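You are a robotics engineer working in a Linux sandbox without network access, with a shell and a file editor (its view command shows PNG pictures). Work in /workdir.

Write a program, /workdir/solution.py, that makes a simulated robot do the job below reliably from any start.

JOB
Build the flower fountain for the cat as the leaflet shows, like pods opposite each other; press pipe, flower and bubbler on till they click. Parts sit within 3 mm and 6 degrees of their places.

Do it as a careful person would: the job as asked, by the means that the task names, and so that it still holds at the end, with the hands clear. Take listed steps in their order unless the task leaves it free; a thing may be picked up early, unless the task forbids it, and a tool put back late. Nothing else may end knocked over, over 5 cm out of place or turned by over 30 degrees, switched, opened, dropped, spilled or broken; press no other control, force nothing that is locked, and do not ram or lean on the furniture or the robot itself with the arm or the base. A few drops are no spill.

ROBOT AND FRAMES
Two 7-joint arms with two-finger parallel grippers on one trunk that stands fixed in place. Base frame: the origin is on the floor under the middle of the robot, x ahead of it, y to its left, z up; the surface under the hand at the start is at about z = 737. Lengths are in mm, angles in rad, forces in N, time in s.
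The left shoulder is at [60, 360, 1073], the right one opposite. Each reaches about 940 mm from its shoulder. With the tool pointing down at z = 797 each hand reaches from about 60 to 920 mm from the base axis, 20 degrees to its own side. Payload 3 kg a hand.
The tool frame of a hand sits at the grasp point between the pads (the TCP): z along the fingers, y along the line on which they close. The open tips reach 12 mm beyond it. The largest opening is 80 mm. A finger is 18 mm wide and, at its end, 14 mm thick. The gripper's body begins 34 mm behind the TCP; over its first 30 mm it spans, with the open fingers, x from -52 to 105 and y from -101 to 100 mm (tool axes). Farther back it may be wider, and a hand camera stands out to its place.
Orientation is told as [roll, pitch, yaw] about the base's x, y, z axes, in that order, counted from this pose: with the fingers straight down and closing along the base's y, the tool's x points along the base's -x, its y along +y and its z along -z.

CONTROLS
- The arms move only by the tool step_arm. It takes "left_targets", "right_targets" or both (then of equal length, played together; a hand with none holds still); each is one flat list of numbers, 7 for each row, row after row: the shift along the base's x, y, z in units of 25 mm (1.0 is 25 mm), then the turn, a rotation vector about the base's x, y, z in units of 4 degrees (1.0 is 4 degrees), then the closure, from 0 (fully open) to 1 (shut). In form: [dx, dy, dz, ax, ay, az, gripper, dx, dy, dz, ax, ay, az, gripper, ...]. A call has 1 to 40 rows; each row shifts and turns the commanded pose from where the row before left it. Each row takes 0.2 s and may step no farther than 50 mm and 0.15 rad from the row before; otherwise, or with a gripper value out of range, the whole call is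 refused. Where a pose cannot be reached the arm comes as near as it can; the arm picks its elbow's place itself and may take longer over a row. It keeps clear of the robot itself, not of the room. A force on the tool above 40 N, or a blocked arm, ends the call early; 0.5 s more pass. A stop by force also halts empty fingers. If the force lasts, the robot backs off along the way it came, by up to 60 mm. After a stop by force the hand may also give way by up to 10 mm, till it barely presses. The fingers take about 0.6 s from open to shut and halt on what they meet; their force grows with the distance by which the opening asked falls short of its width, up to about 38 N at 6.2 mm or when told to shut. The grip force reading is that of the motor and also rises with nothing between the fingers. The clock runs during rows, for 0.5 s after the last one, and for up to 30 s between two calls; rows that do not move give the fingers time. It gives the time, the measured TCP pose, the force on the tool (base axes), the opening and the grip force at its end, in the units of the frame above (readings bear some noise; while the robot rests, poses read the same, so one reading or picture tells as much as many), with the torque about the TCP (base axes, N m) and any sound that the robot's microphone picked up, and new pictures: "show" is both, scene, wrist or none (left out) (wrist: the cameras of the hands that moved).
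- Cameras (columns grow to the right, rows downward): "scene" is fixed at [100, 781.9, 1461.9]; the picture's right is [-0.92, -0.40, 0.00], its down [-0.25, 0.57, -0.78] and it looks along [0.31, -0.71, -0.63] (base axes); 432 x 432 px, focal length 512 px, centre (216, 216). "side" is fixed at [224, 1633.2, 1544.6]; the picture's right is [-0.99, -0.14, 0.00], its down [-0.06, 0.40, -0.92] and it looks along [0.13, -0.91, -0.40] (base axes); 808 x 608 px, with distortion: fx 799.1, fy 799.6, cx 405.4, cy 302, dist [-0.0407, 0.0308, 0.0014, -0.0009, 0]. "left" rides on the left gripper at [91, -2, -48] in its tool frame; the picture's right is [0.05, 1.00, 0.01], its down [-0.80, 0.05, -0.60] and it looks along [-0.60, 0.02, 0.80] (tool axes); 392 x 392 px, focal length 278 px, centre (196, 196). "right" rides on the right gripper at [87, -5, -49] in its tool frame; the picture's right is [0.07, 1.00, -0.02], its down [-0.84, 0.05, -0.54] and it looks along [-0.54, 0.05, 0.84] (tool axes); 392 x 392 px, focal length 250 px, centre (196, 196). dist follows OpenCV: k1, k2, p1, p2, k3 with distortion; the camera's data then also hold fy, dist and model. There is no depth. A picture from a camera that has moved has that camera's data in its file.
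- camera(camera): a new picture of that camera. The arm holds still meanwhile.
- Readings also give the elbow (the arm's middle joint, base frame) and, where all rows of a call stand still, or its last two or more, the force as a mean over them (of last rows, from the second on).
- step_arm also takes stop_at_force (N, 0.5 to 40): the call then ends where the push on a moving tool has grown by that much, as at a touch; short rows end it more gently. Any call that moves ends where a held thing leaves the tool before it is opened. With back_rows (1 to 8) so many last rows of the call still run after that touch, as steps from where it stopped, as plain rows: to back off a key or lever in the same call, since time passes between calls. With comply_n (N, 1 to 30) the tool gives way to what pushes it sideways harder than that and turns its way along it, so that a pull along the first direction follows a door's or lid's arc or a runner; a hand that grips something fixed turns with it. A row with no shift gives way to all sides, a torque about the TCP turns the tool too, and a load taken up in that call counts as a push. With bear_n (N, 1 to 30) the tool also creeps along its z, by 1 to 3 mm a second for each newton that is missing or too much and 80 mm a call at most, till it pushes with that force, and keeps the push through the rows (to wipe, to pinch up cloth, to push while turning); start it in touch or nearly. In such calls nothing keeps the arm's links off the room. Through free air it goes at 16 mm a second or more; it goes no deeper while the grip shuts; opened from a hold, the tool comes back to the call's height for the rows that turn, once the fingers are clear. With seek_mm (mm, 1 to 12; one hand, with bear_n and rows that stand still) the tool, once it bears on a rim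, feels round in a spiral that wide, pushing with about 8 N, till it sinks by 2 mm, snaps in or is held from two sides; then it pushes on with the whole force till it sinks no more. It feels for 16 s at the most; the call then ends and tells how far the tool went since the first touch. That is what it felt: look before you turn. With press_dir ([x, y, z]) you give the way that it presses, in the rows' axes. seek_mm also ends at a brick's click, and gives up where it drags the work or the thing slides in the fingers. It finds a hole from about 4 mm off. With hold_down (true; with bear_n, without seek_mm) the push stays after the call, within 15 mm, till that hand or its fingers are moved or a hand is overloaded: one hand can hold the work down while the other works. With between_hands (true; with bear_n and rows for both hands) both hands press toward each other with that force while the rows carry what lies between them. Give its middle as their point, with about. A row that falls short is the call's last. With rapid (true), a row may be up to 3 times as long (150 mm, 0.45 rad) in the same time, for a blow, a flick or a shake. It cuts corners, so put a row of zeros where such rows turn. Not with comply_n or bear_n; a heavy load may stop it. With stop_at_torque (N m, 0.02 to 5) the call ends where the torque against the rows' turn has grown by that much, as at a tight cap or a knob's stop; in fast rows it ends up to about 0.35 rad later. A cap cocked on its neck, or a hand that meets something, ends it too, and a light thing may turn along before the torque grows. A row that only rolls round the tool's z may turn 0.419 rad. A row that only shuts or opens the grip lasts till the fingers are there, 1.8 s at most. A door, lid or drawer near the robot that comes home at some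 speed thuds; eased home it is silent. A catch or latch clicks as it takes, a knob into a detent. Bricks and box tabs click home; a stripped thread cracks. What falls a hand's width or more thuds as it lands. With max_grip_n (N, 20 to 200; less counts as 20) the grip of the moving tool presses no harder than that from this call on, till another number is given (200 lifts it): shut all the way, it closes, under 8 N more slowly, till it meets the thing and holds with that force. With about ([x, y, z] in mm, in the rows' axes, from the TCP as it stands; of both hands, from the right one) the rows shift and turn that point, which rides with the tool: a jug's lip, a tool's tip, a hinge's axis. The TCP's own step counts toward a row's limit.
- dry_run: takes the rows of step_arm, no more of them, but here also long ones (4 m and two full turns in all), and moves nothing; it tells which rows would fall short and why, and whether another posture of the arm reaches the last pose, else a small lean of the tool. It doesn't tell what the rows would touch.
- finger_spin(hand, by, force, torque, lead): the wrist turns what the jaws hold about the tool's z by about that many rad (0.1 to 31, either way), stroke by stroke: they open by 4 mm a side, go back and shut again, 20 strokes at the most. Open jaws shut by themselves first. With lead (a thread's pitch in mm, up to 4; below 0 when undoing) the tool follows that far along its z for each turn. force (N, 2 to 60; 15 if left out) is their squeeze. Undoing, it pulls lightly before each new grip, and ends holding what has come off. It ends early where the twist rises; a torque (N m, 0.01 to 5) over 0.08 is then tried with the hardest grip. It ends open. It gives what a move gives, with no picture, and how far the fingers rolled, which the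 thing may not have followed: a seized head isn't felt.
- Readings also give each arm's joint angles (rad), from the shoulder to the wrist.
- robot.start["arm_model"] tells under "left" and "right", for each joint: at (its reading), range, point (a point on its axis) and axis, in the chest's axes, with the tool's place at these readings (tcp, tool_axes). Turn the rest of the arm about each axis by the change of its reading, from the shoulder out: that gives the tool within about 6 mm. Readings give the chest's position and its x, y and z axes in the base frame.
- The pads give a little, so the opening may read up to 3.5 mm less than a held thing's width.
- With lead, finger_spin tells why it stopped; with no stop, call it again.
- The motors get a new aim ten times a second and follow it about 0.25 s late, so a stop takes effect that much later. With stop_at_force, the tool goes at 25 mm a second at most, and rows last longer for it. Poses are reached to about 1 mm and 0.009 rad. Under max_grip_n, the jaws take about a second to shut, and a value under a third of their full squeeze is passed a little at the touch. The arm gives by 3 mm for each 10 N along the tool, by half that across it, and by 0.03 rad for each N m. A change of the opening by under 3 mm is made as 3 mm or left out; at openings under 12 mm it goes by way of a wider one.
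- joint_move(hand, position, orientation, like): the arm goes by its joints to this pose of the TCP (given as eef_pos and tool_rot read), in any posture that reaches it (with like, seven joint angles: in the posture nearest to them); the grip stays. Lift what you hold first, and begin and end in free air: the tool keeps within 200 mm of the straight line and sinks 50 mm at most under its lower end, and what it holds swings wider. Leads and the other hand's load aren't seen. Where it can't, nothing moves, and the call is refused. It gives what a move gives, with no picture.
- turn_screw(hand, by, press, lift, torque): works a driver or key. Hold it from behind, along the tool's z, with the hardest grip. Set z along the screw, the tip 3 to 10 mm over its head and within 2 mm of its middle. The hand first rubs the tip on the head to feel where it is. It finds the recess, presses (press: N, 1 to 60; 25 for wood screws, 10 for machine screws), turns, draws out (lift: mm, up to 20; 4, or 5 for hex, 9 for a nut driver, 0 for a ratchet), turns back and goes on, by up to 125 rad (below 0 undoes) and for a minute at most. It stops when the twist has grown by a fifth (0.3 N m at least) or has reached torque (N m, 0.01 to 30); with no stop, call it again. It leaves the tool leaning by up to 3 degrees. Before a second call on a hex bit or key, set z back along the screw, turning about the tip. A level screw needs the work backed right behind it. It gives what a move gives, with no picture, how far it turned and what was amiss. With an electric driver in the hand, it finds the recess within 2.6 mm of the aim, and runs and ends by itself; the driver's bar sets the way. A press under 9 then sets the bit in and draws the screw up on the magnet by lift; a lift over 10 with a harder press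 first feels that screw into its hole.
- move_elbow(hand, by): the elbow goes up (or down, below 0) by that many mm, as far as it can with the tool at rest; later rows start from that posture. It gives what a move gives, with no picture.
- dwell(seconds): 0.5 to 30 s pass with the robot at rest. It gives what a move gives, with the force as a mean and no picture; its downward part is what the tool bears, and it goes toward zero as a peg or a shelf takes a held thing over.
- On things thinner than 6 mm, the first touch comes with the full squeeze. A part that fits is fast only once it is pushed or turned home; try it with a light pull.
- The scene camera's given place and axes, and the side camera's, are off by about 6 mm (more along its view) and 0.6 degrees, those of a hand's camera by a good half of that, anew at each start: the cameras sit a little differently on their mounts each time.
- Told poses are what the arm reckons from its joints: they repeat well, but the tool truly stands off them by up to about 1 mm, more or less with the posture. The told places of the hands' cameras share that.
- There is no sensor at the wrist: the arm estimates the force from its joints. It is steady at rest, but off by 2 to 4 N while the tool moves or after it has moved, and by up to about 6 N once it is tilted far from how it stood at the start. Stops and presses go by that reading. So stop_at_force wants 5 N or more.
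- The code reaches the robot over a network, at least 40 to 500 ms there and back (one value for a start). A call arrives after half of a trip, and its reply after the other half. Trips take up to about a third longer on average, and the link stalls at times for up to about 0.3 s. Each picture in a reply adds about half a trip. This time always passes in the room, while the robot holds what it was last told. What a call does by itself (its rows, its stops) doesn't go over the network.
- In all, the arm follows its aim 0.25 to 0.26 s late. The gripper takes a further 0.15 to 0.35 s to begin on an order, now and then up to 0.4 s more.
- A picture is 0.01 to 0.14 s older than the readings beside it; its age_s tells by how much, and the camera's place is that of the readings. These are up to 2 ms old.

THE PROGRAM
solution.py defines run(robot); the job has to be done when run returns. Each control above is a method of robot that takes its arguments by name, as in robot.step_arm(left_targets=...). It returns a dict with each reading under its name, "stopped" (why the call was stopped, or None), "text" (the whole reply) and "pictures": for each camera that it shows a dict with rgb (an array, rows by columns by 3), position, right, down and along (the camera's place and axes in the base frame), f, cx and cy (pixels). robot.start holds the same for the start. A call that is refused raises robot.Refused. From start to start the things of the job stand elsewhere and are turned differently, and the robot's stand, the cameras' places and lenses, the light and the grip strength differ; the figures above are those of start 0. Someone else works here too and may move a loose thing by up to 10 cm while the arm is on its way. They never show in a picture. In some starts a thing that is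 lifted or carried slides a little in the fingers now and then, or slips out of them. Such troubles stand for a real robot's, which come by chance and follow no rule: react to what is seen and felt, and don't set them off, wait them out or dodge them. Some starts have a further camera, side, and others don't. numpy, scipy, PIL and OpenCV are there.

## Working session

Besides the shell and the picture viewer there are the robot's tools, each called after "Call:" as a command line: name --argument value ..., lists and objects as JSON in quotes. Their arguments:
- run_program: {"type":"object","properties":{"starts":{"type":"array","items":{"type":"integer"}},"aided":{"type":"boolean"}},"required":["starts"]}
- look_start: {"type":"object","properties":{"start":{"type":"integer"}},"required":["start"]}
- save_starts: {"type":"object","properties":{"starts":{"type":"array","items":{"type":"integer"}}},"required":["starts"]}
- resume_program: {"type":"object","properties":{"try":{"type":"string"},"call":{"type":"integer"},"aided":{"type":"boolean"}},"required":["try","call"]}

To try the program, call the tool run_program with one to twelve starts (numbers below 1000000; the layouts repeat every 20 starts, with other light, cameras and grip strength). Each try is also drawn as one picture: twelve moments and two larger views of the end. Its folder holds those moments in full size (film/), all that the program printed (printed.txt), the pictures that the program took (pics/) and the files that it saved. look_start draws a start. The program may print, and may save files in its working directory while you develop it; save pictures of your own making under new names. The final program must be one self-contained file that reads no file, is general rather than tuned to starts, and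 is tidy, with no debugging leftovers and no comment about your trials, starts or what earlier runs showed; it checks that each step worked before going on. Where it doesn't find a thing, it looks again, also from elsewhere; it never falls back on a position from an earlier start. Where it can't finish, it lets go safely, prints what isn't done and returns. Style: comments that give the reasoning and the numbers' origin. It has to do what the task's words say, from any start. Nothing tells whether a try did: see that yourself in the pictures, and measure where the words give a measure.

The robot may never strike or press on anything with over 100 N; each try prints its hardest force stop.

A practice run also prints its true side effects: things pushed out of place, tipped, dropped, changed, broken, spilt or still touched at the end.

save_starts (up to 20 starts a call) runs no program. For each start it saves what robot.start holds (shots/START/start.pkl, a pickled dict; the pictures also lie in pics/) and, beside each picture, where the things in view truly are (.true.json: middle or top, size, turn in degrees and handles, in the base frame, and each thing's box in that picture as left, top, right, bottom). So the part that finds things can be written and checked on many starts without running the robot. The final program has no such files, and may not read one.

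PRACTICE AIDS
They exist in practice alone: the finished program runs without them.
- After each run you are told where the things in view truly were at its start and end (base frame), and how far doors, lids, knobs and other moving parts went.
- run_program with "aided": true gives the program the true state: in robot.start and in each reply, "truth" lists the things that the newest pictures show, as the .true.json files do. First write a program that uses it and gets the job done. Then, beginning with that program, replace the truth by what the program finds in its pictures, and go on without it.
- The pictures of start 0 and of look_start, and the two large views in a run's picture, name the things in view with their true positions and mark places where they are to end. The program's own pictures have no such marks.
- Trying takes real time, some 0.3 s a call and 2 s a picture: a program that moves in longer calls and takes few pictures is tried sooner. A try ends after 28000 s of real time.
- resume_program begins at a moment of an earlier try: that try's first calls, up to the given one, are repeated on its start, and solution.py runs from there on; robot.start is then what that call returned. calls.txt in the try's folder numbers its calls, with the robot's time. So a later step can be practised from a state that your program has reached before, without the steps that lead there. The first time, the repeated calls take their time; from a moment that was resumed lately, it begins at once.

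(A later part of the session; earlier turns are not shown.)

```bash
cd /workdir && cat src/20_vision.py
```

```text
# ------------------------------------------------------------------ vision
# Colour only proposes places. A thing counts as seen, and is measured, where the
# edges of its model fall on edges in the pictures.

def tints(rgb):
    """Warmth, greenness and lightness. They are logarithms, so that a difference
    between two places depends neither on the exposure nor on a colour cast."""
    return np.log(np.maximum(rgb, 0) + 10) @ np.float32([[1, 0, -1], [-1, 2, -1], [1 / 3] * 3]).T


def hidden(points, eye, things):
    """Which of the points have one of the things between them and the eye."""
    rays = unit(eye - points)
    result = np.zeros(len(points), bool)
    for thing in things:
        passing = np.linalg.norm(np.cross(thing.middle - points, rays), axis=1)
        if not (passing < math.hypot(thing.kind.radius, thing.kind.height / 2)).any():
            continue
        starts, ways = moved(np.linalg.inv(thing.pose), points), rays @ thing.pose[:3, :3]
        for faces in thing.kind.faces:
            rates = ways @ faces[:, :3].T + 1e-9
            crossings = -(starts @ faces[:, :3].T + faces[:, 3] + 0.6) / rates    # grazing is free
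            enters = np.where(rates < 0, crossings, 0).max(1)
            result |= np.where(rates > 0, crossings, np.inf).min(1) > np.maximum(enters, 2)
    return result


class View:
    """A picture of a hand's camera."""

    def __init__(self, picture, arm):
        self.arm = arm
        self.told = np.eye(4)
        self.told[:3] = np.transpose([picture[key] for key in ("right", "down", "along", "position")])
        self.focal = picture["f"]
        self.centre = np.array([picture["cx"], picture["cy"]]) - 0.5
        self.rgb = cv2.GaussianBlur(np.float32(picture["rgb"]), (0, 0), 0.6)
        self.hues = tints(cv2.GaussianBlur(self.rgb, (0, 0), 1.0))[..., :2].copy()
        self.size = np.array(self.rgb.shape[1::-1])
        solids = [block(*box) for box in finger_boxes(arm.width)]
        solids = [solid + 2.5 * np.sign(solid - solid.mean(0)) for solid in solids]
        self.fingers = Thing(Kind("fingers", WHITE, solids), arm.pose)

    def halved(self):
        """The picture at half its size, for a rough search."""
        half = copy.copy(self)
        half.rgb, half.hues = cv2.pyrDown(self.rgb), cv2.pyrDown(self.hues)
        half.focal, half.centre, half.size = self.focal / 2, self.centre / 2, self.size // 2
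        return half

    @property
    def pose(self):
        return self.told @ self.arm.mount_error

    @property
    def eye(self):
        return self.pose[:3, 3]

    def pixels(self, points):
        pose = self.pose
        local = (points - pose[:3, 3]) @ pose[:3, :3]
        return self.centre + self.focal * local[..., :2] / np.maximum(local[..., 2:], 5)

    def frames(self, points):
        pixels = self.pixels(points)
        return ((pixels > 4) & (pixels < self.size - 5)).all(-1)

    def mask(self, things):
        mask = np.zeros(self.size[::-1], np.uint8)
        for solid in (solid for thing in things for solid in thing.solids):
            outline = cv2.convexHull(np.int32(self.pixels(solid) * 8))
            cv2.fillConvexPoly(mask, outline, 1, shift=3)
        return mask

    def outline(self, thing):
        """Points 2.5 px apart on the thing's silhouette, and its direction there."""
        points, ways = [], []
        for solid in thing.solids:
            pixels = np.float32(self.pixels(solid))
            order = cv2.convexHull(pixels, clockwise=True, returnPoints=False).ravel()
            order = np.append(order, order[0])
            run = np.append(0, np.cumsum(np.linalg.norm(np.diff(pixels[order], axis=0), axis=1)))
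            stations = np.arange(1, run[-1], max(2.5, run[-1] / 300))
            points.append(np.transpose([np.interp(stations, run, c) for c in solid[order].T]))
            ways.append(unit(np.diff(solid[order], axis=0))[np.searchsorted(run, stations) - 1])
        points, ways = np.vstack(points), np.vstack(ways)
        beside = np.clip(self.pixels(points) + 2 * self.normals(points, ways), 0, self.size - 1)
        columns, rows = np.round(beside).astype(int).T
        outer = self.mask([thing])[rows, columns] == 0
        return points[outer], ways[outer]

    def normals(self, points, ways):
        """Outward normals, in the picture, of edges that run anticlockwise."""
        return unit(self.pixels(points + 0.1 * ways) - self.pixels(points))[:, ::-1] * [-1, 1]

    def edges(self, thing, others):
        """The thing's visible edges: points, normals, and the step in tint from outside to inside."""
        kind = thing.kind
        over = moved(np.linalg.inv(thing.pose), self.eye)[2] - kind.marks[:, 2]
        marks = kind.marks[np.where(kind.marks[:, 2] > 0, over, -over) > 15]      # at 0: on its underside
        points, ways = moved(thing.pose, marks[:, :3]), marks[:, 3:6] @ thing.pose[:3, :3].T
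        steps = marks[:, 6:] * UP
        if kind not in BOWLS:
            outline, along = self.outline(thing)
            points, ways = np.vstack([points, outline]), np.vstack([ways, along])
            steps = np.vstack([steps, np.tile(unit(thing.tint - WOOD), (len(outline), 1))])
        seen = self.frames(points)
        seen[seen] = ~hidden(points[seen], self.eye, [thing, self.fingers, *others])
        return points[seen], self.normals(points, ways)[seen], steps[seen]

    def contrast(self, pixels, normals, steps):
        """Across the edge at each pixel (a row of them for each normal): the difference in
        colour, and a grade from 0 to 1 for how clear it is and how like the expected step."""
        def sides(image, distance, interpolation):
            return (cv2.remap(image, np.float32(pixels + side * normals[:, None]), None, interpolation,
                              borderMode=cv2.BORDER_REPLICATE) for side in (-distance, distance))

        inside, outside = sides(self.rgb, 0.8, cv2.INTER_CUBIC)
        difference = np.linalg.norm(inside - outside, axis=-1)
        level = np.linalg.norm(inside + outside, axis=-1) / 2 + 40
        relative = (difference / level) ** 2
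        # The cameras blur hue more than lightness, so hue is taken farther from the edge.
        seen = np.dstack([np.subtract(*sides(self.hues, 2.0, cv2.INTER_LINEAR)),
                          (inside - outside).sum(-1) / level])
        alike = np.einsum("ijk,ik->ij", unit(seen), steps)
        alike[~steps.any(1)] = 1
        # The wood's grain stays under about 5 %.
        return difference, relative / (relative + 0.06 ** 2) * np.clip(0.6 + alike, 0.25, 1)

    def nearest_edges(self, pixels, normals, steps, reach):
        """For each pixel, how far out along its normal the best edge lies, and that edge's grade."""
        offsets = np.arange(-reach - 0.5, reach + 0.6, 0.5)
        difference, grade = self.contrast(
            pixels[:, None] + offsets[:, None] * normals[:, None], normals, steps)
        before, here, after = difference[:, :-2], difference[:, 1:-1], difference[:, 2:]
        grade = grade[:, 1:-1] * (here >= before) * (here > after)
        peaks = offsets[1:-1] + 0.25 * (after - before) / np.maximum(2 * here - before - after, 1e-3)
        merit = grade ** 2 * np.sqrt(here) * np.exp(-0.5 * (offsets[1:-1] / reach) ** 2)
        best = np.arange(len(pixels)), merit.argmax(1)
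        return np.clip(peaks[best], -reach, reach), grade[best]


def nudge(change, axes=np.eye(4)):
    """A small motion: a shift and a rotation vector, both in the given axes."""
    motion = frame(change[:3])
    motion[:3, :3] = Rotation.from_rotvec(change[3:]).as_matrix()
    return axes @ motion @ np.linalg.inv(axes)


class Match:
    """Where one picture has the edges of a thing's model."""

    def __init__(self, view, thing, others, reach, tolerance=None):
        self.view, self.tolerance = view, (tolerance or reach) / 3
        points, self.normals, steps = view.edges(thing, others)
        self.points = moved(np.linalg.inv(thing.pose), points)
        self.offsets = self.grades = np.zeros(0)
        pixels = view.pixels(points)
        if len(pixels):
            self.offsets, self.grades = view.nearest_edges(pixels, self.normals, steps, reach)
        self.found = pixels + self.offsets[:, None] * self.normals

    def misses(self, pose):
        """With the thing in that pose, in px. Large ones are shrunk: they are other things' edges."""
        misses = ((self.view.pixels(moved(pose, self.points)) - self.found) * self.normals).sum(1)
        return self.grades * misses / (1 + (misses / self.tolerance) ** 2) ** 0.3


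def edge_grades(views, thing, others):
    """From 0 to 1 for each point on the thing's visible edges, whether the pictures show it."""
    matches = [Match(view, thing, others, 1.5) for view in views]
    return np.hstack([[]] + [m.grades / (1 + (m.offsets / 1.3) ** 4) for m in matches])


def support(views, thing, others=()):
    """The share of the thing's edges that the pictures show; 0 if too little of it is in view."""
    grades = edge_grades(views, thing, others)
    return float(grades.sum() / max(len(grades), 20))


def likeliest(views, guesses, others, margin):
    """The guess with the most edges shown, less those missing. A later one must lead by the margin."""
    grades = [edge_grades(views, guess, others) for guess in guesses]
    most = max(20, *map(len, grades))
    return guesses[np.argmax([(g - 0.4).sum() / most - margin * rank for rank, g in enumerate(grades)])]


def fitted(views, thing, spread, others=(), axes=None, reaches=(4, 2.5, 1.5)):
    """The thing, moved till its edges fit. spread: the doubt in each part of a nudge, 0 if fixed."""
    axes = frame(thing.middle) if axes is None else axes
    freedoms = np.diag(spread)[np.flatnonzero(spread)]
    start, change = thing.pose, np.zeros(len(freedoms))
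    for reach in reaches:
        matches = [Match(view, thing, others, reach) for view in views]

        def misses(trial):
            pose = nudge(trial @ freedoms, axes) @ start
            return np.hstack([trial] + [match.misses(pose) for match in matches])

        change = least_squares(misses, change, method="lm", xtol=1e-3, ftol=1e-4).x
        thing = Thing(thing.kind, nudge(change @ freedoms, axes) @ start)
    return thing


def scanned(views, poses, shifts, others=()):
    """Of these poses of a thing, each tried at all these shifts, the one that fits best."""
    best, best_score = poses[0], 0
    for thing in poses:
        total, count = 0, 20
        for view in views:
            points, normals, steps = (a[::len(a) // 90 + 1] for a in view.edges(thing, others))
            if len(points):
                total += view.contrast(view.pixels(points[:, None] + shifts), normals, steps)[1].sum(0)
                count += len(points)
        if np.max(total) / count > best_score:
            best_score = np.max(total) / count
            best = thing.shifted(shifts[np.argmax(total)])
    return best


def spun(thing, step):
    """The thing at every turn about the vertical that looks different, that many mm apart."""
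    period = TURN / (thing.kind.symmetry or math.inf) if thing.level else TURN
    size = np.linalg.norm((thing.corners - thing.middle)[:, :2], axis=1).max()
    angles = np.linspace(0, period, max(1, math.ceil(period * min(size, 60) / step)), endpoint=False)
    return [thing.turned(wrapped(angle, period or TURN)) for angle in angles]


def located(views, thing, within, others=(), doubt_z=0.0):
    """The thing as the pictures have it, up to that far from where it is thought to be."""
    step = 1.5 * math.dist(views[0].eye, thing.middle) / views[0].focal

    def shifts(reach):
        across, heights = (np.linspace(-far, far, 2 * round(far / apart) + 1)
                           for far, apart in ((reach, step), (doubt_z, 3 * step)))
        return block(across, across, heights)

    if thing.kind in BOWLS:         # a rim shows the place at any turn
        thing, within = scanned(views, [thing], shifts(within), others), 4
    thing = scanned(views, spun(thing, 2 * step), shifts(within), others)
    turning = 0.2 if thing.kind.symmetry or not thing.level else 0
    return fitted(views, thing, (5, 5, doubt_z, 0, 0, turning), others)


def sighted(view, thing, others):
    """The thing as one close picture has it. That tells its direction well and its
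    distance badly, so it keeps the height that it had."""
    if thing.level:
        seen = located([view], thing, 12, others, doubt_z=3)
    else:       # a search at all turns could swap its ends
        seen = fitted([view], thing, (5, 5, 3, 0, 0, 0.2), others)
    if support([view], seen, others) < 0.52:
        raise Setback(f"the {thing.kind.name} is not where it was")
    sight = seen.middle - view.eye
    return seen.shifted(sight * (thing.middle[2] - seen.middle[2]) / sight[2])


def tumbled(views, thing, others):
    """The thing as the pictures have it, whichever way it stands, leans or lies."""
    kind, rough = thing.kind, [view.halved() for view in views]
    free = (5, 5, 5, 0.3, 0.3, 0.3)
    spins = np.degrees(turns(4 if kind.keyed else 2)) / kind.symmetry if kind.symmetry else [0]

    def guesses(pictures, near, within, tilts):
        lies = [(tilt, spin) for tilt in tilts for spin in spins
                if kind not in BOWLS and (tilt <= 90 or not kind.reversible)]
        shapes = [resting(kind, np.zeros(3), *lie) for lie in [(0, 0)] + lies]
        return [located(pictures, shape.shifted(near.middle - shape.middle), within, others, within)
                for shape in shapes]

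    tilts = np.linspace(0, 180, 2 * math.ceil(math.hypot(kind.radius, kind.height / 2) / 8) + 1)[1:]
    leaning = likeliest(views, [fitted(views, fitted(rough, guess, free, others), free, others)
                                for guess in [thing] + guesses(rough, thing, 12, tilts)], others, 0)
    if kind is PIPE:        # its long sides fit anywhere along it
        leaning = scanned(views, [leaning], np.outer(np.arange(-40, 41), leaning.pose[:3, 2]), others)
    # That gives its place. Which way up it is takes the full pictures, and on a level floor it has few.
    settled = likeliest(views, guesses(views, leaning, 7, kind.lies), others, 0)
    if not settled.level:
        swapped = fitted(views, settled.turned(math.pi), (5, 5, 5, 0, 0, 0.2), others)
        settled = likeliest(views, [settled, swapped], others, 0)
    leaning = likeliest(views, [fitted(views, guess, free, others)
                                for guess in (leaning, leaning.upended(), settled)], others, 0)
    seen = likeliest(views, [settled, leaning], others, 0.07)
    return seen.upended() if kind.reversible and seen.tilt > 90 * DEG else seen


def best_views(views, thing, others=(), count=3):
    """The pictures that show most of the thing, the nearest first."""
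    corners = thing.corners[::len(thing.corners) // 40 + 1]

    def share(view):
        return np.mean(view.frames(corners) & ~hidden(corners, view.eye, [view.fingers, *others]))

    ranked = [(share(view) - math.dist(view.eye, thing.middle) / 2000, view) for view in views]
    return [view for merit, view in sorted(ranked, key=lambda r: -r[0])[:count] if merit > 0.2]


class Chart:
    """Several pictures laid over each other on level planes, to find a colour in."""
    CELL = 2.5
    XS, YS = np.arange(200, 1100, CELL), np.arange(-850, 850, CELL)
    WEIGHTS = np.float32([1, 1, 0.5])       # shade changes the lightness most

    def __init__(self, views, table, covered=(), bowl=None):
        """A chart of the table's top without the covered things, or of the inside of a bowl."""
        self.views, self.table, self.layers = views, table, []
        middle = (abs(self.YS) < 650)[:, None] & (abs(self.XS - 680) < 300)
        for view in views:
            free = np.float32(1 - cv2.dilate(view.mask([view.fingers, *covered]), np.ones((5, 5))))
            tint = tints(view.rgb)
            if bowl:
                free *= view.mask([bowl])
                ground = tint[free > 0]
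            else:
                seen = self.flattened(view, np.dstack([tint, free]), UP * table)[middle]
                ground = seen[(seen[:, 3] > 0.99) & (seen[:, 0] > 0.28), :3]    # any wood is warm
            if len(ground):
                ground = np.median(ground, axis=0)
                backdrop = bowl.tint if bowl else ground * [1, 1, 0]
                self.layers.append((view, backdrop, (tint - ground) * self.WEIGHTS, free))
        self.top = np.ones(middle.shape, np.uint8) if bowl else self.table_top()

    def table_top(self):
        """The hull of the wide patches where all pictures show the table's wood."""
        wooden = self.overlaid([np.float32(np.linalg.norm(steps, axis=-1) < 0.3)
                                for _, _, steps, _ in self.layers], [UP * self.table])
        wooden = cv2.morphologyEx(np.uint8(wooden > 0.8), cv2.MORPH_OPEN, np.ones((15, 15)))
        if wooden.any():
            cv2.fillConvexPoly(wooden, cv2.convexHull(cv2.findNonZero(wooden)), 1)
        return cv2.dilate(wooden, np.ones((15, 15)))

    def flattened(self, view, image, offset):
        """What the image has at that offset from each cell."""
        lens = np.array([[view.focal, 0, view.centre[0]], [0, view.focal, view.centre[1]], [0, 0, 1]])
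        cells = np.array([[self.CELL, 0, 0], [0, self.CELL, 0], offset + [self.XS[0], self.YS[0], 0] - view.eye])
        return cv2.warpPerspective(image, lens @ (cells @ view.pose[:3, :3]).T, (len(self.XS), len(self.YS)),
                                   flags=cv2.INTER_LINEAR | cv2.WARP_INVERSE_MAP)

    def overlaid(self, images, offsets):
        """The mean of an image for each picture, at those offsets from each cell."""
        total = np.zeros((len(self.YS), len(self.XS), 2), np.float32)
        for (view, _, _, free), image in zip(self.layers, images):
            for offset in offsets:
                total += self.flattened(view, np.dstack([image * free, free]), offset)
        return total[..., 0] / np.maximum(total[..., 1], len(offsets))

    def likeness(self, thing, offsets):
        """From 0 to 1, how much of the thing's colour the pictures have at those offsets from each cell."""
        images = []
        for _, backdrop, steps, _ in self.layers:
            step = np.float32(thing.tint - backdrop) * self.WEIGHTS
            along = steps @ step / (step @ step)
            image = np.clip(1.2 * along, 0, 1) * np.clip(3 * unit(steps) @ unit(step) - 1.3, 0, 1)
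            if thing.kind is RESIN:     # close to some woods in colour, but speckled
                speckle = cv2.blur(abs(steps[..., 2] - cv2.blur(steps[..., 2], (5, 5))), (3, 3))
                image = np.maximum(image, np.clip(12 * speckle - 0.2, 0, 0.6))
            images.append(image)
        return self.overlaid(images, offsets)

    @staticmethod
    def mean(likeness, stencil):
        return cv2.filter2D(likeness, -1, np.float32(stencil) / stencil.sum(), borderType=cv2.BORDER_REPLICATE)

    def proposals(self, thing, known, count, hints=()):
        """The thing, which is given at x = y = 0, at the free places where its colour stands out most.
        Places far from all the hints count for less."""
        kind = thing.kind
        beads = max(1, round(kind.height / kind.radius / 2))        # the pipe is a string of them
        likeness = self.likeness(
            thing, moved(thing.pose, np.outer((np.arange(beads) + 0.5) / beads, UP * kind.height)))
        # Closing fills in the pods' speckles and the gaps between petals.
        likeness = cv2.morphologyEx(likeness, cv2.MORPH_CLOSE, np.ones((5, 5)))
        size = math.ceil((kind.radius + 10) / self.CELL)
        y, x = np.mgrid[-size:size + 1, -size:size + 1] * self.CELL
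        ring = abs(np.hypot(x, y) - kind.radius - 6) < 4
        # The worst side counts, or the border of any large patch would stand out too.
        around = np.max([self.mean(likeness, ring & (side > 0)) for side in (x, -x, y, -y)], axis=0)
        merit = self.mean(likeness, np.clip(kind.radius + 1 - np.hypot(x, y), 0, 4)) - around
        if hints:
            away = np.min([np.hypot(self.XS - hint[0], self.YS[:, None] - hint[1]) for hint in hints], axis=0)
            merit -= np.minimum(away / 1500, 0.2)
        free = self.top.copy()

        def strike_off(point, radius):
            cell = np.round((point[:2] - [self.XS[0], self.YS[0]]) / self.CELL)
            cv2.circle(free, (int(cell[0]), int(cell[1])), round(radius / self.CELL), 0, -1)

        for other in known:
            strike_off(other.middle, other.kind.radius + 4)
        for _ in range(count):
            _, peak, _, (column, row) = cv2.minMaxLoc(merit, free)
            if peak < 0.05:
                return
            place = np.array([self.XS[column], self.YS[row], 0])
            strike_off(place, max(1.3 * kind.radius, 20))
            yield thing.shifted(place), peak

    def leaflet(self, basin):
        """The leaflet's stand: a white strip with wood before it and, unlike a wall, at both ends."""
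        likeness = self.likeness(Thing(LEAFLET, frame()), [UP * self.table])[::2, ::2]
        y, x = np.mgrid[-50:51, -50:51] * 2 * self.CELL
        xs, ys = np.meshgrid(self.XS[::2] - basin.foot[0], self.YS[::2] - basin.foot[1])
        behind_basin = np.uint8((xs > 0) & (np.hypot(xs, ys) < 420))
        trials = []
        for yaw in np.arange(-45, 46, 2.5) * DEG:       # it faces the robot, to be read
            ahead, aside = x * math.cos(yaw) + y * math.sin(yaw), y * math.cos(yaw) - x * math.sin(yaw)
            strip, before, left, right = (
                self.mean(likeness, (abs(ahead - a) < 12) & (abs(aside - b) < half))
                for a, b, half in ((14, 0, 208), (-14, 0, 208), (10, 230, 18), (10, -230, 18)))
            _, peak, _, (column, row) = cv2.minMaxLoc(strip - before - 0.4 * (left + right), behind_basin)
            trials.append((peak, frame((self.XS[2 * column], self.YS[2 * row], self.table), yaw)))
        pose = max(trials, key=lambda trial: trial[0])[1]
        shifts = block(np.arange(-8, 9, 2), np.arange(-40, 41, 2), (0,)) @ pose[:3, :3].T
        poses = [Thing(LEAFLET, pose @ frame(yaw=a * DEG)) for a in np.arange(-2, 2.1, 0.5)]
        return fitted(self.views, scanned(self.views, poses, shifts), (9, 9, 0, 0, 0, 0.1))


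def calibrate(arm, views, bowls):
    """Finds how the arm's camera truly sits, from pictures of the bowls, above all of the first, taken
    with the hand turned and leant in many ways. Returns the table's height, which comes out with it."""
    doubt = np.array([3, 3, 5, 0.4 * DEG, 0.4 * DEG, 0.4 * DEG])        # as the robot's data say
    sightings = [(view, index, located([view], bowl, 12, doubt_z=8))
                 for index, bowl in enumerate(bowls) for view in best_views(views, bowl, (), len(views))]

    def placed(trial):
        arm.mount_error = nudge(trial[:6] * doubt)
        return [Thing(bowl.kind, bowl.pose @ frame((x, y, trial[6]), turn * DEG))
                for bowl, (x, y, turn) in zip(bowls, trial[7:].reshape(-1, 3))]

    def misses(trial):
        things = placed(trial)
        return np.hstack([2 * trial[:6], 0.1 * trial[6:]]
                         + [match.misses(things[index].pose) for index, match in matches])

    best = np.zeros(7 + 3 * len(bowls))
    for reach in (12, 4, 2.5, 1.5):
        matches = [(index, Match(view, seen, (), min(reach, 2.5), reach)) for view, index, seen in sightings
                   if reach < 12 or support([view], seen) > 0.7]
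        best = least_squares(misses, best, ftol=1e-5).x
        sightings = [(view, index, placed(best)[index]) for view, index, _ in sightings]
    agreed = [support([view], seen) > 0.7 for view, index, seen in sightings if index == 0]
    if sum(agreed) < max(4, 0.7 * len(agreed)):
        arm.mount_error = np.eye(4)
        raise Setback(f"the {arm.name} camera's pictures don't agree with each other")
    return bowls[0].foot[2] + best[6]
```

```bash
cd /workdir && cat src/30_arm.py
```

```text
# ------------------------------------------------------- room for the hand
# A stance is (x, y, z, yaw, pitch) of the TCP. The fingers always close along a
# level line; a positive pitch lifts the camera's side of the hand.

FINGERS_DOWN = np.diag([-1.0, 1.0, -1.0, 1.0])
FULL_OPENING = 80.0
CAMERA = np.array([89.0, 0.0, -51.0])       # about where a hand's camera is, in tool axes


def tool_pose(stance):
    return frame(stance[:3], stance[3], stance[4]) @ FINGERS_DOWN


def raised(stance, by):
    return np.add(stance, [0, 0, by, 0, 0])


def at_height(stance, z):
    return raised(stance, z - stance[2])


def stance_for(hold, pose):
    """The stance that gives a part this pose, when it has the pose `hold` in tool axes."""
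    axes = pose @ np.linalg.inv(hold) @ FINGERS_DOWN
    return np.array([*axes[:3, 3], math.atan2(-axes[0, 1], axes[1, 1]), math.atan2(-axes[2, 0], axes[2, 2])])


def stance_to_see(point, yaw, pitch, distance, inward):
    """Puts the camera that far from the point, which it sees at that angle from the tool's axis."""
    sight = CAMERA + distance * np.array([-math.sin(inward), 0, math.cos(inward)])
    return np.array([*(point - moved(tool_pose([0, 0, 0, yaw, pitch]), sight)), yaw, pitch])


def box_skin(xs, ys, zs, spacing):
    """Points all over the surface of a box."""
    axes = [np.linspace(a, b, math.ceil(abs(b - a) / spacing) + 1) for a, b in (xs, ys, zs)]
    points = block(*axes)
    return points[((points == points.min(0)) | (points == points.max(0))).any(1)]


# The hand in tool axes, from the robot's data and a picture of it.
HAND_SKIN = np.vstack([
    box_skin((-18, 18), (-102, 102), (-42, -34), 4),        # palm
    box_skin((-23, 23), (-104, 104), (-100, -42), 7),
    box_skin((-53, -23), (-19, 19), (-86, -43), 6),         # box on its back
    box_skin((70, 118), (-22, 22), (-86, -36), 6),          # camera, with the bracket's play
    box_skin((29, 70), (-8, 8), (-100, -72), 6),            # camera stalk
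    box_skin((-48, 48), (-92, 92), (-165, -100), 14),       # flange and its grip
    box_skin((-70, 70), (-70, 70), (-290, -165), 20)])      # wrist


def finger_boxes(opening):
    """Each finger: its tip, and its shank, which stands farther out."""
    half = opening / 2
    return [box for side in (-1, 1) for box in (
        ((-9, 9), (side * half, side * (half + 14.5)), (-8, 12)),
        ((-10, 10), (side * (half + 5), side * (half + 21)), (-20, -8)),
        ((-11, 11), (side * (half + 10), side * (half + 27)), (-34, -20)))]


@functools.cache
def hand_skin(*openings):
    fingers = [box_skin(*box, 4) for opening in openings for box in finger_boxes(opening)]
    return np.vstack([HAND_SKIN] + fingers)


def part_skin(kind):
    """Points on a part's outline and underside, close enough that the pipe can't slip between."""
    return np.vstack([kind.corners * [s, s, 1]
                      for s in np.linspace(0, 1, math.ceil(kind.radius / 10) + 1)])


class Relief:
    """Height map of the table and of what stands on it.

    All things count as solid down to the table, so where the hand is clear, the
    way straight up from there is clear too.
    """
    CELL = 1.5
    ORIGIN = np.array([0.0, -1000.0])
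    SHAPE = (1334, 900)         # y, x: more than both arms reach

    def __init__(self, things, table):
        self.grown = {}
        self.heights = np.full(self.SHAPE, table, np.float32)
        solids = [piece for thing in things for piece in self.pieces(thing)]
        for solid in sorted(solids, key=lambda s: s[:, 2].max()):
            cells = np.round((solid[:, :2] - self.ORIGIN) / self.CELL).astype(np.int32)
            cv2.fillConvexPoly(self.heights, cv2.convexHull(cells), float(solid[:, 2].max()))

    @staticmethod
    def pieces(thing):
        if thing.kind is not LEAFLET:
            return thing.solids
        # The slope as stairs, set 8 mm outward for the doubt about its place.
        return [moved(thing.pose, block((z * 186 / 265 - 12, 205), (-220, 220), (z,)))
                for z in range(5, 275, 5)]

    def depths(self, points, margin):
        """How far each point is under the highest thing within that margin of it."""
        if margin not in self.grown:
            size = 2 * round(margin / self.CELL) + 1
            disc = cv2.getStructuringElement(cv2.MORPH_ELLIPSE, (size, size))
            self.grown[margin] = cv2.dilate(self.heights, disc)
        cells = np.round((points[:, :2] - self.ORIGIN) / self.CELL).astype(int)
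        columns, rows = np.clip(cells, 0, np.array(self.SHAPE[::-1]) - 1).T
        return self.grown[margin][rows, columns] - points[:, 2]

    def lift_needed(self, points, margin):
        """How far the points must rise to keep that margin all round; negative if they do."""
        return float(self.depths(points, margin).max())

    def crowding(self, points):
        """A cost for standing there: 0 with room all round, infinite where it would touch."""
        for margin, over, cost in ((9, 3, 0.0), (6, 2.5, 0.5), (3, 2, 2.0), (1.5, 1, 5.0)):
            if self.lift_needed(points, margin) < -over:
                return cost
        return math.inf


# -------------------------------------------------------------------- arms

class Link:
    """The robot, with its latest readings."""

    def __init__(self, robot):
        self.robot = robot
        self.readings = robot.start
        self.clicks = 0

    def call(self, control, **arguments):
        try:
            reply = getattr(self.robot, control)(**arguments)
        except self.robot.Refused as refusal:
            raise Setback(f"{control} was refused: {refusal}") from refusal
        if "left_eef_pos" in reply:
            self.readings = reply
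        self.clicks += len(re.findall(r"^heard:.*(?:snap|click)", reply["text"], re.MULTILINE))
        return reply


class Arm:
    ROW_MM, ROW_RAD, MOST_ROWS = 25.0, 4 * DEG, 40      # step_arm's units and limit
    # Link lengths, from the points of arm_model: shoulder to elbow, elbow to
    # wrist, and the wrist's offsets along and across the tool's axis.
    UPPER, FORE, WRIST_BACK, WRIST_ASIDE = 326.6, 392.8, 207.0, 88.0
    FORE_KINK = 0.212           # the forearm's roll axis dips this far under its line

    def __init__(self, link, name):
        self.link, self.name = link, name
        self.side = 1 if name == "left" else -1
        start = link.robot.start
        model = start["arm_model"][name]
        self.shoulder = np.add(start["chest position"], model["point"][0])
        self.twist_range = sorted(self.side * limit for limit in model["range"][6])
        self.opening = FULL_OPENING     # as last told
        self.mount_error = np.eye(4)    # of its camera, found by calibration
        self.held = None                # a Thing, with its pose in tool axes
        self.held_width = 0.0

    def reading(self, name):
        return self.link.readings[f"{self.name}_{name}"]

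    @property
    def pose(self):
        pose = frame(self.reading("eef_pos"))
        pose[:3, :3] = Rotation.from_euler("xyz", self.reading("tool_rot")).as_matrix()
        return pose @ FINGERS_DOWN

    @property
    def stance(self):
        _, pitch, yaw = self.reading("tool_rot")
        return np.array([*self.reading("eef_pos"), yaw, pitch])

    @property
    def width(self):
        return self.reading("width")

    @property
    def load(self):
        """The held part, in the base frame."""
        return Thing(self.held.kind, self.pose @ self.held.pose)

    def skin(self):
        """Points on the hand and on what it holds, in tool axes."""
        if self.held is None:
            return hand_skin(round(max(self.width, self.opening)))
        return np.vstack([hand_skin(round(self.width)), moved(self.held.pose, part_skin(self.held.kind))])

    def bearing(self, point):
        return math.atan2(point[1] - self.shoulder[1], point[0] - self.shoulder[0])

    def polar(self, stance):
        """Bearing and distance from the shoulder, height, twist within the wrist's range, pitch."""
        bearing, middle = self.bearing(stance), np.mean(self.twist_range)
        return np.array([bearing, math.dist(stance[:2], self.shoulder[:2]), stance[2],
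                         middle + wrapped(stance[3] - bearing - middle), stance[4]])

    def at_radius(self, stance, radius):
        return np.array([*(self.shoulder + radius * heading(self.bearing(stance)))[:2], *stance[2:]])

    def path(self, start, end, step_mm, step_rad):
        """Stances from start to end on an arc round the shoulder, which stays in reach."""
        a, b = self.polar(start), self.polar(end)
        change = b - a
        length = np.linalg.norm(change[:3] * [max(a[1], b[1]), 1, 1])
        angle = math.hypot(change[0] + change[3], change[4])
        count = max(1, math.ceil(length / step_mm), math.ceil(angle / step_rad))
        return [np.array([*(self.shoulder + radius * heading(bearing))[:2], z, bearing + twist, pitch])
                for bearing, radius, z, twist, pitch in np.linspace(a, b, count + 1)[1:]]

    def strain(self, stance):
        """A cost for nearness to the joints' limits with the elbow up; infinite out of reach."""
        pose = tool_pose(stance)
        fingers, outward = pose[:3, 2], heading(self.bearing(stance))
        across = unit(outward - fingers * (outward @ fingers))
        offset = across
        for _ in range(3):      # the wrist's offset follows the forearm, and the forearm the wrist
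            wrist = pose[:3, 3] - self.WRIST_BACK * fingers - self.WRIST_ASIDE * offset - self.shoulder
            span = np.linalg.norm(wrist)
            cosine = (self.FORE ** 2 + span ** 2 - self.UPPER ** 2) / (2 * self.FORE * span)
            slope = math.asin(wrist[2] / span) - math.acos(np.clip(cosine, -1, 1)) - self.FORE_KINK
            forearm = math.cos(slope) * unit(wrist * [1, 1, 0]) + math.sin(slope) * UP
            bend = forearm @ across
            offset = unit(forearm - fingers * (forearm @ fingers) + across * max(0, 0.5 - bend))
        turn = self.polar(stance)[3] - np.mean(self.twist_range)
        twist = turn + math.asin(np.clip(np.cross(across, offset) @ fingers, -1, 1))
        spare = [(self.UPPER + self.FORE - 6 - span) / 45,      # stretched
                 (span - 222) / 40,                             # folded: the elbow stops at 213 mm
                 (bend + 0.35) / 0.6,                           # wrist straight, then bent backward
                 (np.ptp(self.twist_range) / 2 - 0.08 - abs(twist)) / 0.4,
                 (3.05 - abs(turn)) / 0.15,                     # where polar() changes sides
                 (math.dist(stance[:2], self.shoulder[:2] * [1, -1]) - 240) / 220]      # the other arm
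        if min(spare) < 0:
            return math.inf
        return 3 * sum(max(0.0, 1 - s) ** 2 for s in spare)

    def rows(self, stances):
        rows, last = [], self.pose
        for pose in map(tool_pose, stances):
            turn = Rotation.from_matrix(pose[:3, :3] @ last[:3, :3].T).as_rotvec()
            rows.append([*(pose[:3, 3] - last[:3, 3]) / self.ROW_MM, *turn / self.ROW_RAD])
            last = pose
        return rows

    def targets(self, rows):
        closure = float(np.clip(1 - self.opening / FULL_OPENING, 0, 1))
        return {f"{self.name}_targets": [float(v) for row in rows for v in (*row, closure)]}

    def step(self, rows, **options):
        reply = self.link.call("step_arm", **self.targets(rows), **options)
        if self.held and ("left the tool" in str(reply["stopped"]) or self.width < self.held_width / 2):
            part, self.held = self.load, None
            raise Setback(f"the {part.kind.name} slipped out of the fingers", upset=part)
        return reply

    def stay(self, rows=2, **options):
        return self.step([[0] * 6] * rows, **options)

    def reaches(self, stops):
        """Whether the robot says that it can go through these stances from where it is."""
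        stances = [self.stance]
        for stop in stops:
            stances += self.path(stances[-1], stop, 200, 0.7)
        reply = self.link.call("dry_run", **self.targets(self.rows(stances[1:])[:self.MOST_ROWS]))
        return "fall short" not in reply["text"]

    def go(self, stops, step_mm=45.0):
        """Moves through free air, resting for a row at each stop so that no corner is cut."""
        stances = [self.stance]
        for stop in stops:
            stances += self.path(stances[-1], stop, step_mm, 0.14) + [stop]
        stances = stances[1:-1]
        for first in range(0, len(stances), self.MOST_ROWS):
            leg = stances[first:first + self.MOST_ROWS]
            reply = self.step(self.rows(leg))
            if reply["stopped"] or math.dist(self.stance[:3], leg[-1][:3]) > 6:
                raise Setback(f"the {self.name} arm fell short: {reply['stopped'] or 'out of reach'}")

    def lift_elbow(self):
        """Left to itself the elbow drifts aside and down, till the forearm meets things."""
        wrist = moved(self.pose, -self.WRIST_BACK * UP)
        aside = (self.reading("elbow") - self.shoulder) @ heading(self.bearing(wrist) + TURN / 4)
        if abs(aside) > 60:
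            self.link.call("move_elbow", hand=self.name, by=300)

    def unwind(self):
        """With the upper arm upright, its first and third joints wind up against each other."""
        turn, lean, roll, elbow, _, bend, twist = self.reading("joint angles")
        if abs(roll) > 0.8:
            self.link.call("joint_move", hand=self.name,
                           position=self.reading("eef_pos"), orientation=self.reading("tool_rot"),
                           like=[turn + roll, lean * math.cos(roll), 0, elbow, 0, bend, twist])

    def settle(self, stance, point=np.zeros(3)):
        """Nudges the hand till a point that rides with it is where the stance puts it."""
        goal = moved(tool_pose(stance), point)
        for _ in range(4):
            miss = goal - moved(self.pose, point)
            if np.linalg.norm(miss[:2]) < 0.35:     # about the least step that the joints take
                return
            self.step([[*miss / self.ROW_MM, 0, 0, 0]])

    def feel_down(self, height):
        """Lowers the TCP slowly to that height; tells whether it touched something first."""
        drop = self.stance[2] - height
        count = int(np.clip(math.ceil(drop / 3), 1, self.MOST_ROWS))
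        row = [0, 0, -drop / count / self.ROW_MM, 0, 0, 0]
        return bool(self.step([row] * count, stop_at_force=7)["stopped"])   # the reading errs by 4 N

    def press(self, force, **options):
        self.stay(4, bear_n=force, press_dir=[0, 0, -1], **options)

    def shut(self, force):
        self.opening = 0.0
        if self.stay(2, max_grip_n=force)["stopped"]:       # a wedged part can push the hand away
            self.stay(2)

    def ease(self):
        """Ends a push, which else lasts and makes the arm spring down when it is freed."""
        if self.reading("contact_force")[2] > 6:
            self.press(2)

    def let_go(self, opening):
        self.ease()
        self.held, self.opening = None, opening
        self.stay(1)

    def view(self):
        return View(self.link.call("camera", camera=self.name)["pictures"][self.name], self)
```

```bash
cd /workdir && cat src/40_bench.py
```

```text
# --------------------------------------------------- what is on the table

class Bench:
    """What is known of the table and the things on it."""
    # The least mistakable colours first: what has been found is ruled out for the rest.
    SEARCH_ORDER = [FOAM, COLLAR, FLOWER, CHARCOAL, PUMP, BUBBLER, RESIN, PIPE]

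    def __init__(self):
        self.table = 737.0      # nominal, till the cameras have measured it
        self.fountain = []      # the basin, then the parts that are built in
        self.loose = []
        self.scenery = []       # the leaflet
        self.upset = {}         # kinds that may have fallen over or into a bowl, and where they last were
        self.mirages = []       # finds that a close look did not bear out
        self.extent = None      # hull of the things as first laid out: surely table

    def things(self, but=None):
        return [thing for thing in self.fountain + self.loose + self.scenery if thing is not but]

    def relief(self, but=None):
        return Relief(self.things(but), self.table)

    def built(self, *kinds):
        return [thing for thing in self.fountain if thing.kind in kinds]

    @property
    def steps_left(self):
        return STEPS[max(0, len(self.fountain) - 1):]

    @property
    def guide(self):
        """The part that centres the next one, if that goes on the fountain's axis."""
        return self.built(BASIN, PIPE, FLOWER)[-1]

    def seat(self, turn=0.0):
        """The next part as it is to sit. The pods alternate round the carrier, so like faces like."""
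        kind, basin = self.steps_left[0], self.fountain[0]
        if kind is FOAM:
            place = moved(basin.pose, FOAM_BAY * heading(math.pi * len(self.built(FOAM))))
        elif kind in (CHARCOAL, RESIN):
            place = moved(self.built(CARRIER)[0].pose, CUPS[len(self.built(CHARCOAL, RESIN))])
        else:
            place = self.guide.foot
        return Thing(kind, frame((*place[:2], self.table + kind.seat), basin.yaw + turn))

    def seat_turns(self):
        """The turns at which the next part looks as in the leaflet; the basin has two fronts."""
        count = self.steps_left[0].symmetry or 24
        return turns(count * (1 + count % 2))

    def free_spots(self, kind):
        """Bare places on the table with room for such a part, the handiest for both arms first."""
        relief, footprint = self.relief(), part_skin(kind) * [1, 1, 0]
        spots = [spot for spot in block(range(330, 800, 30), range(-510, 511, 30), (self.table,))
                 if cv2.pointPolygonTest(self.extent, tuple(spot[:2]), True) > 15
                 and relief.lift_needed(footprint + spot, 24) < 1]
        # Someone may have moved the fountain by 100 mm since it was last seen.
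        return sorted(spots, key=lambda spot: math.dist(spot[:2], (480, 0))
                      + 150 * (relief.lift_needed(footprint + spot, 45) > 1)
                      + 150 * (math.dist(spot, self.fountain[0].foot) < BASIN.radius + 110 + kind.radius))

    def note_upset(self, part):
        self.upset[part.kind] = [thing.middle for thing in [part] + self.loose if thing.kind is part.kind]

    def plausible(self, seen, instead_of=None):
        """Whether that is neither a known part again, nor an empty seat, which has its part's outline."""
        return (self.relief(instead_of).depths(seen.corners, 0).min() < -5
                and not any(other.kind is seen.kind and math.dist(other.middle, seen.middle) < 12
                            for other in self.things(instead_of)))

    def shift_fountain(self, bowl):
        """Moves the whole fountain to where its top bowl is seen."""
        motion = bowl.pose @ np.linalg.inv(self.built(*BOWLS)[-1].pose)
        for thing in self.fountain:
            thing.pose = motion @ thing.pose

    def sight_fountain(self, view):
        """Measures the fountain in a close picture: it stands loose and creeps as parts go in."""
        bowl, guide = self.built(*BOWLS)[-1], self.guide
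        self.shift_fountain(sighted(view, bowl, self.things(bowl)))
        if guide is not bowl:
            seen = fitted([view], guide, (2, 2, 0, 0, 0, 0), self.things(guide))
            if math.dist(seen.foot[:2], bowl.foot[:2]) < 2.5:       # the fits leave no more play
                guide.pose = seen.pose

    def find_bowl(self, chart, kind, heights):
        built = self.built(kind)
        shapes = [Thing(kind, frame(UP * (self.table + z), built[0].yaw if built else 0)) for z in heights]
        best, best_support = None, 0.5      # the parts in a bowl hide and shade many of its edges
        for proposal in built + [found for shape in shapes for found, _ in chart.proposals(shape, (), 6)]:
            others = [part.shifted(proposal.foot - bowl.foot) for bowl in built
                      for part in self.fountain if part.kind not in BOWLS]
            for view in best_views(chart.views, proposal, count=2):
                seen = located([view], proposal, 20, others, doubt_z=10)
                if kind in self.upset and not built:        # it may lie askew on a small part
                    seen = fitted([view], seen, (5, 5, 5, 0.2, 0.2, 0.2), reaches=(9, 6, 4, 2.5, 1.5))
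                if support([view], seen, others) > best_support:
                    best, best_support = seen, support([view], seen, others)
                if best_support > 0.85:
                    return best
        if kind in self.upset and not built:
            views = best_views(chart.views, resting(kind, np.append(self.upset[kind][0][:2], self.table)), count=2)
            seen = self.leaning_bowl(views, kind)
            if support(views, seen, self.fountain) > best_support:
                return seen
        return best

    def leaning_bowl(self, views, kind):
        """The bowl, taken to have fallen with its underside on the fountain's rim."""
        top, rough, guesses = self.built(*BOWLS)[-1], [view.halved() for view in views], []
        for way, tilt in itertools.product(turns(30), np.radians(range(10, 61, 7))):
            slope = frame(top.foot + UP * top.kind.height + top.kind.radius * heading(way), way, tilt)
            slides = block(np.arange(-60, 86, 3), (-6, -3, 0, 3, 6), (0,)) @ slope[:3, :3].T
            guesses.append(scanned(rough, [Thing(kind, slope)], slides))
        guesses.sort(key=lambda guess: -support(rough, guess))
        free = (5, 5, 5, 0.2, 0.2, 0.2)
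        seen = likeliest(rough, [fitted(rough, guess, free) for guess in guesses[:8]], (), 0)
        poses = [Thing(kind, seen.pose @ frame(yaw=a)) for a in np.arange(0, TURN / kind.symmetry, 0.03)]
        return fitted(views, scanned(views, poses, np.zeros((1, 3))), free, self.fountain)

    def find_bowls(self, views):
        chart = Chart(views, self.table)
        top = (self.built(*BOWLS) or [Thing(BASIN, frame())])[-1]
        seen = self.find_bowl(chart, top.kind, [top.kind.seat])
        if seen is None:
            raise Setback(f"the {top.kind.name} is not to be seen")
        self.fountain = self.fountain or [top]
        seen = seen.shifted(UP * (self.table + top.kind.seat - seen.foot[2]))
        self.shift_fountain(located(best_views(views, seen), seen, 8))
        # A part that fell may have landed in its seat.
        bowls = [self.find_bowl(chart, kind, [0, kind.seat] if kind in self.upset else [0])
                 for kind in self.steps_left if kind in BOWLS]
        self.loose = [bowl for bowl in bowls if bowl]
        self.scenery = [Chart(views, self.table, self.fountain + self.loose).leaflet(self.fountain[0])]

    def proposals(self, chart, kind):
        """Likely poses of a small part, each with how well its colour stands out there."""
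        known = [thing for thing in self.loose if thing.kind not in BOWLS]
        if kind not in self.upset:
            floor = self.table + PIPE_PLATE * (kind is PIPE)
            yield from chart.proposals(resting(kind, UP * floor), known, 7)
            return
        floors = [(chart, self.table)]
        for bowl in self.built(*BOWLS)[-1:] + [thing for thing in self.loose if thing.kind in BOWLS]:
            above = [part for part in self.fountain
                     if part.kind not in BOWLS and part.middle[2] > bowl.foot[2]]
            floors.append((Chart(best_views(chart.views, bowl), self.table, above, bowl), bowl.foot[2] + 10))
        if kind is self.steps_left[0]:
            yield from floors[1][0].proposals(resting(kind, UP * (self.table + kind.seat)), known, 1)
        for chart, floor in floors:
            shapes = [resting(kind, UP * floor, tilt) for tilt in (0, kind.lies[0])]
            if kind is PIPE:        # so long that its direction matters even for its colour
                shapes += [shapes[1].turned(angle / 2) for angle in turns(8)[1:]]
            found = [proposal for shape in shapes for proposal in chart.proposals(shape, known, 5, self.upset[kind])]
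            yield from sorted(found, key=lambda proposal: -proposal[1])[:10]

    def find_small_part(self, chart, kind, large):
        finds = []
        for proposal, peak in self.proposals(chart, kind):
            nearest = best_views(chart.views, proposal, large, 2)
            if nearest:
                seen = located(nearest, proposal, 8, large, 6 * (kind is PIPE or kind in self.upset))
                refuted = sum(mirage.kind is kind and math.dist(mirage.middle, seen.middle) < 20
                              for mirage in self.mirages)
                merit = support(nearest, seen, large) + peak - 0.3 * refuted
                # What may have fallen gets a close look anyway, so a weaker sign will do.
                if merit > (0.55 if kind in self.upset else 0.8) and self.plausible(seen):
                    finds.append((merit, seen))
        return max(finds, key=lambda find: find[0])[1] if finds else None

    def find_small_parts(self, views):
        self.loose = [thing for thing in self.loose if thing.kind in BOWLS]
        large = self.things()
        chart = Chart(views, self.table, large)
        wanted = [kind for kind in self.steps_left if kind not in BOWLS]
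        for kind in sorted(wanted, key=lambda k: (k in self.upset, self.SEARCH_ORDER.index(k))):
            part = self.find_small_part(chart, kind, large)
            if part:
                self.loose.append(part)
        if self.extent is None:
            self.extent = cv2.convexHull(np.float32([thing.foot[:2] for thing in self.things()]))
```

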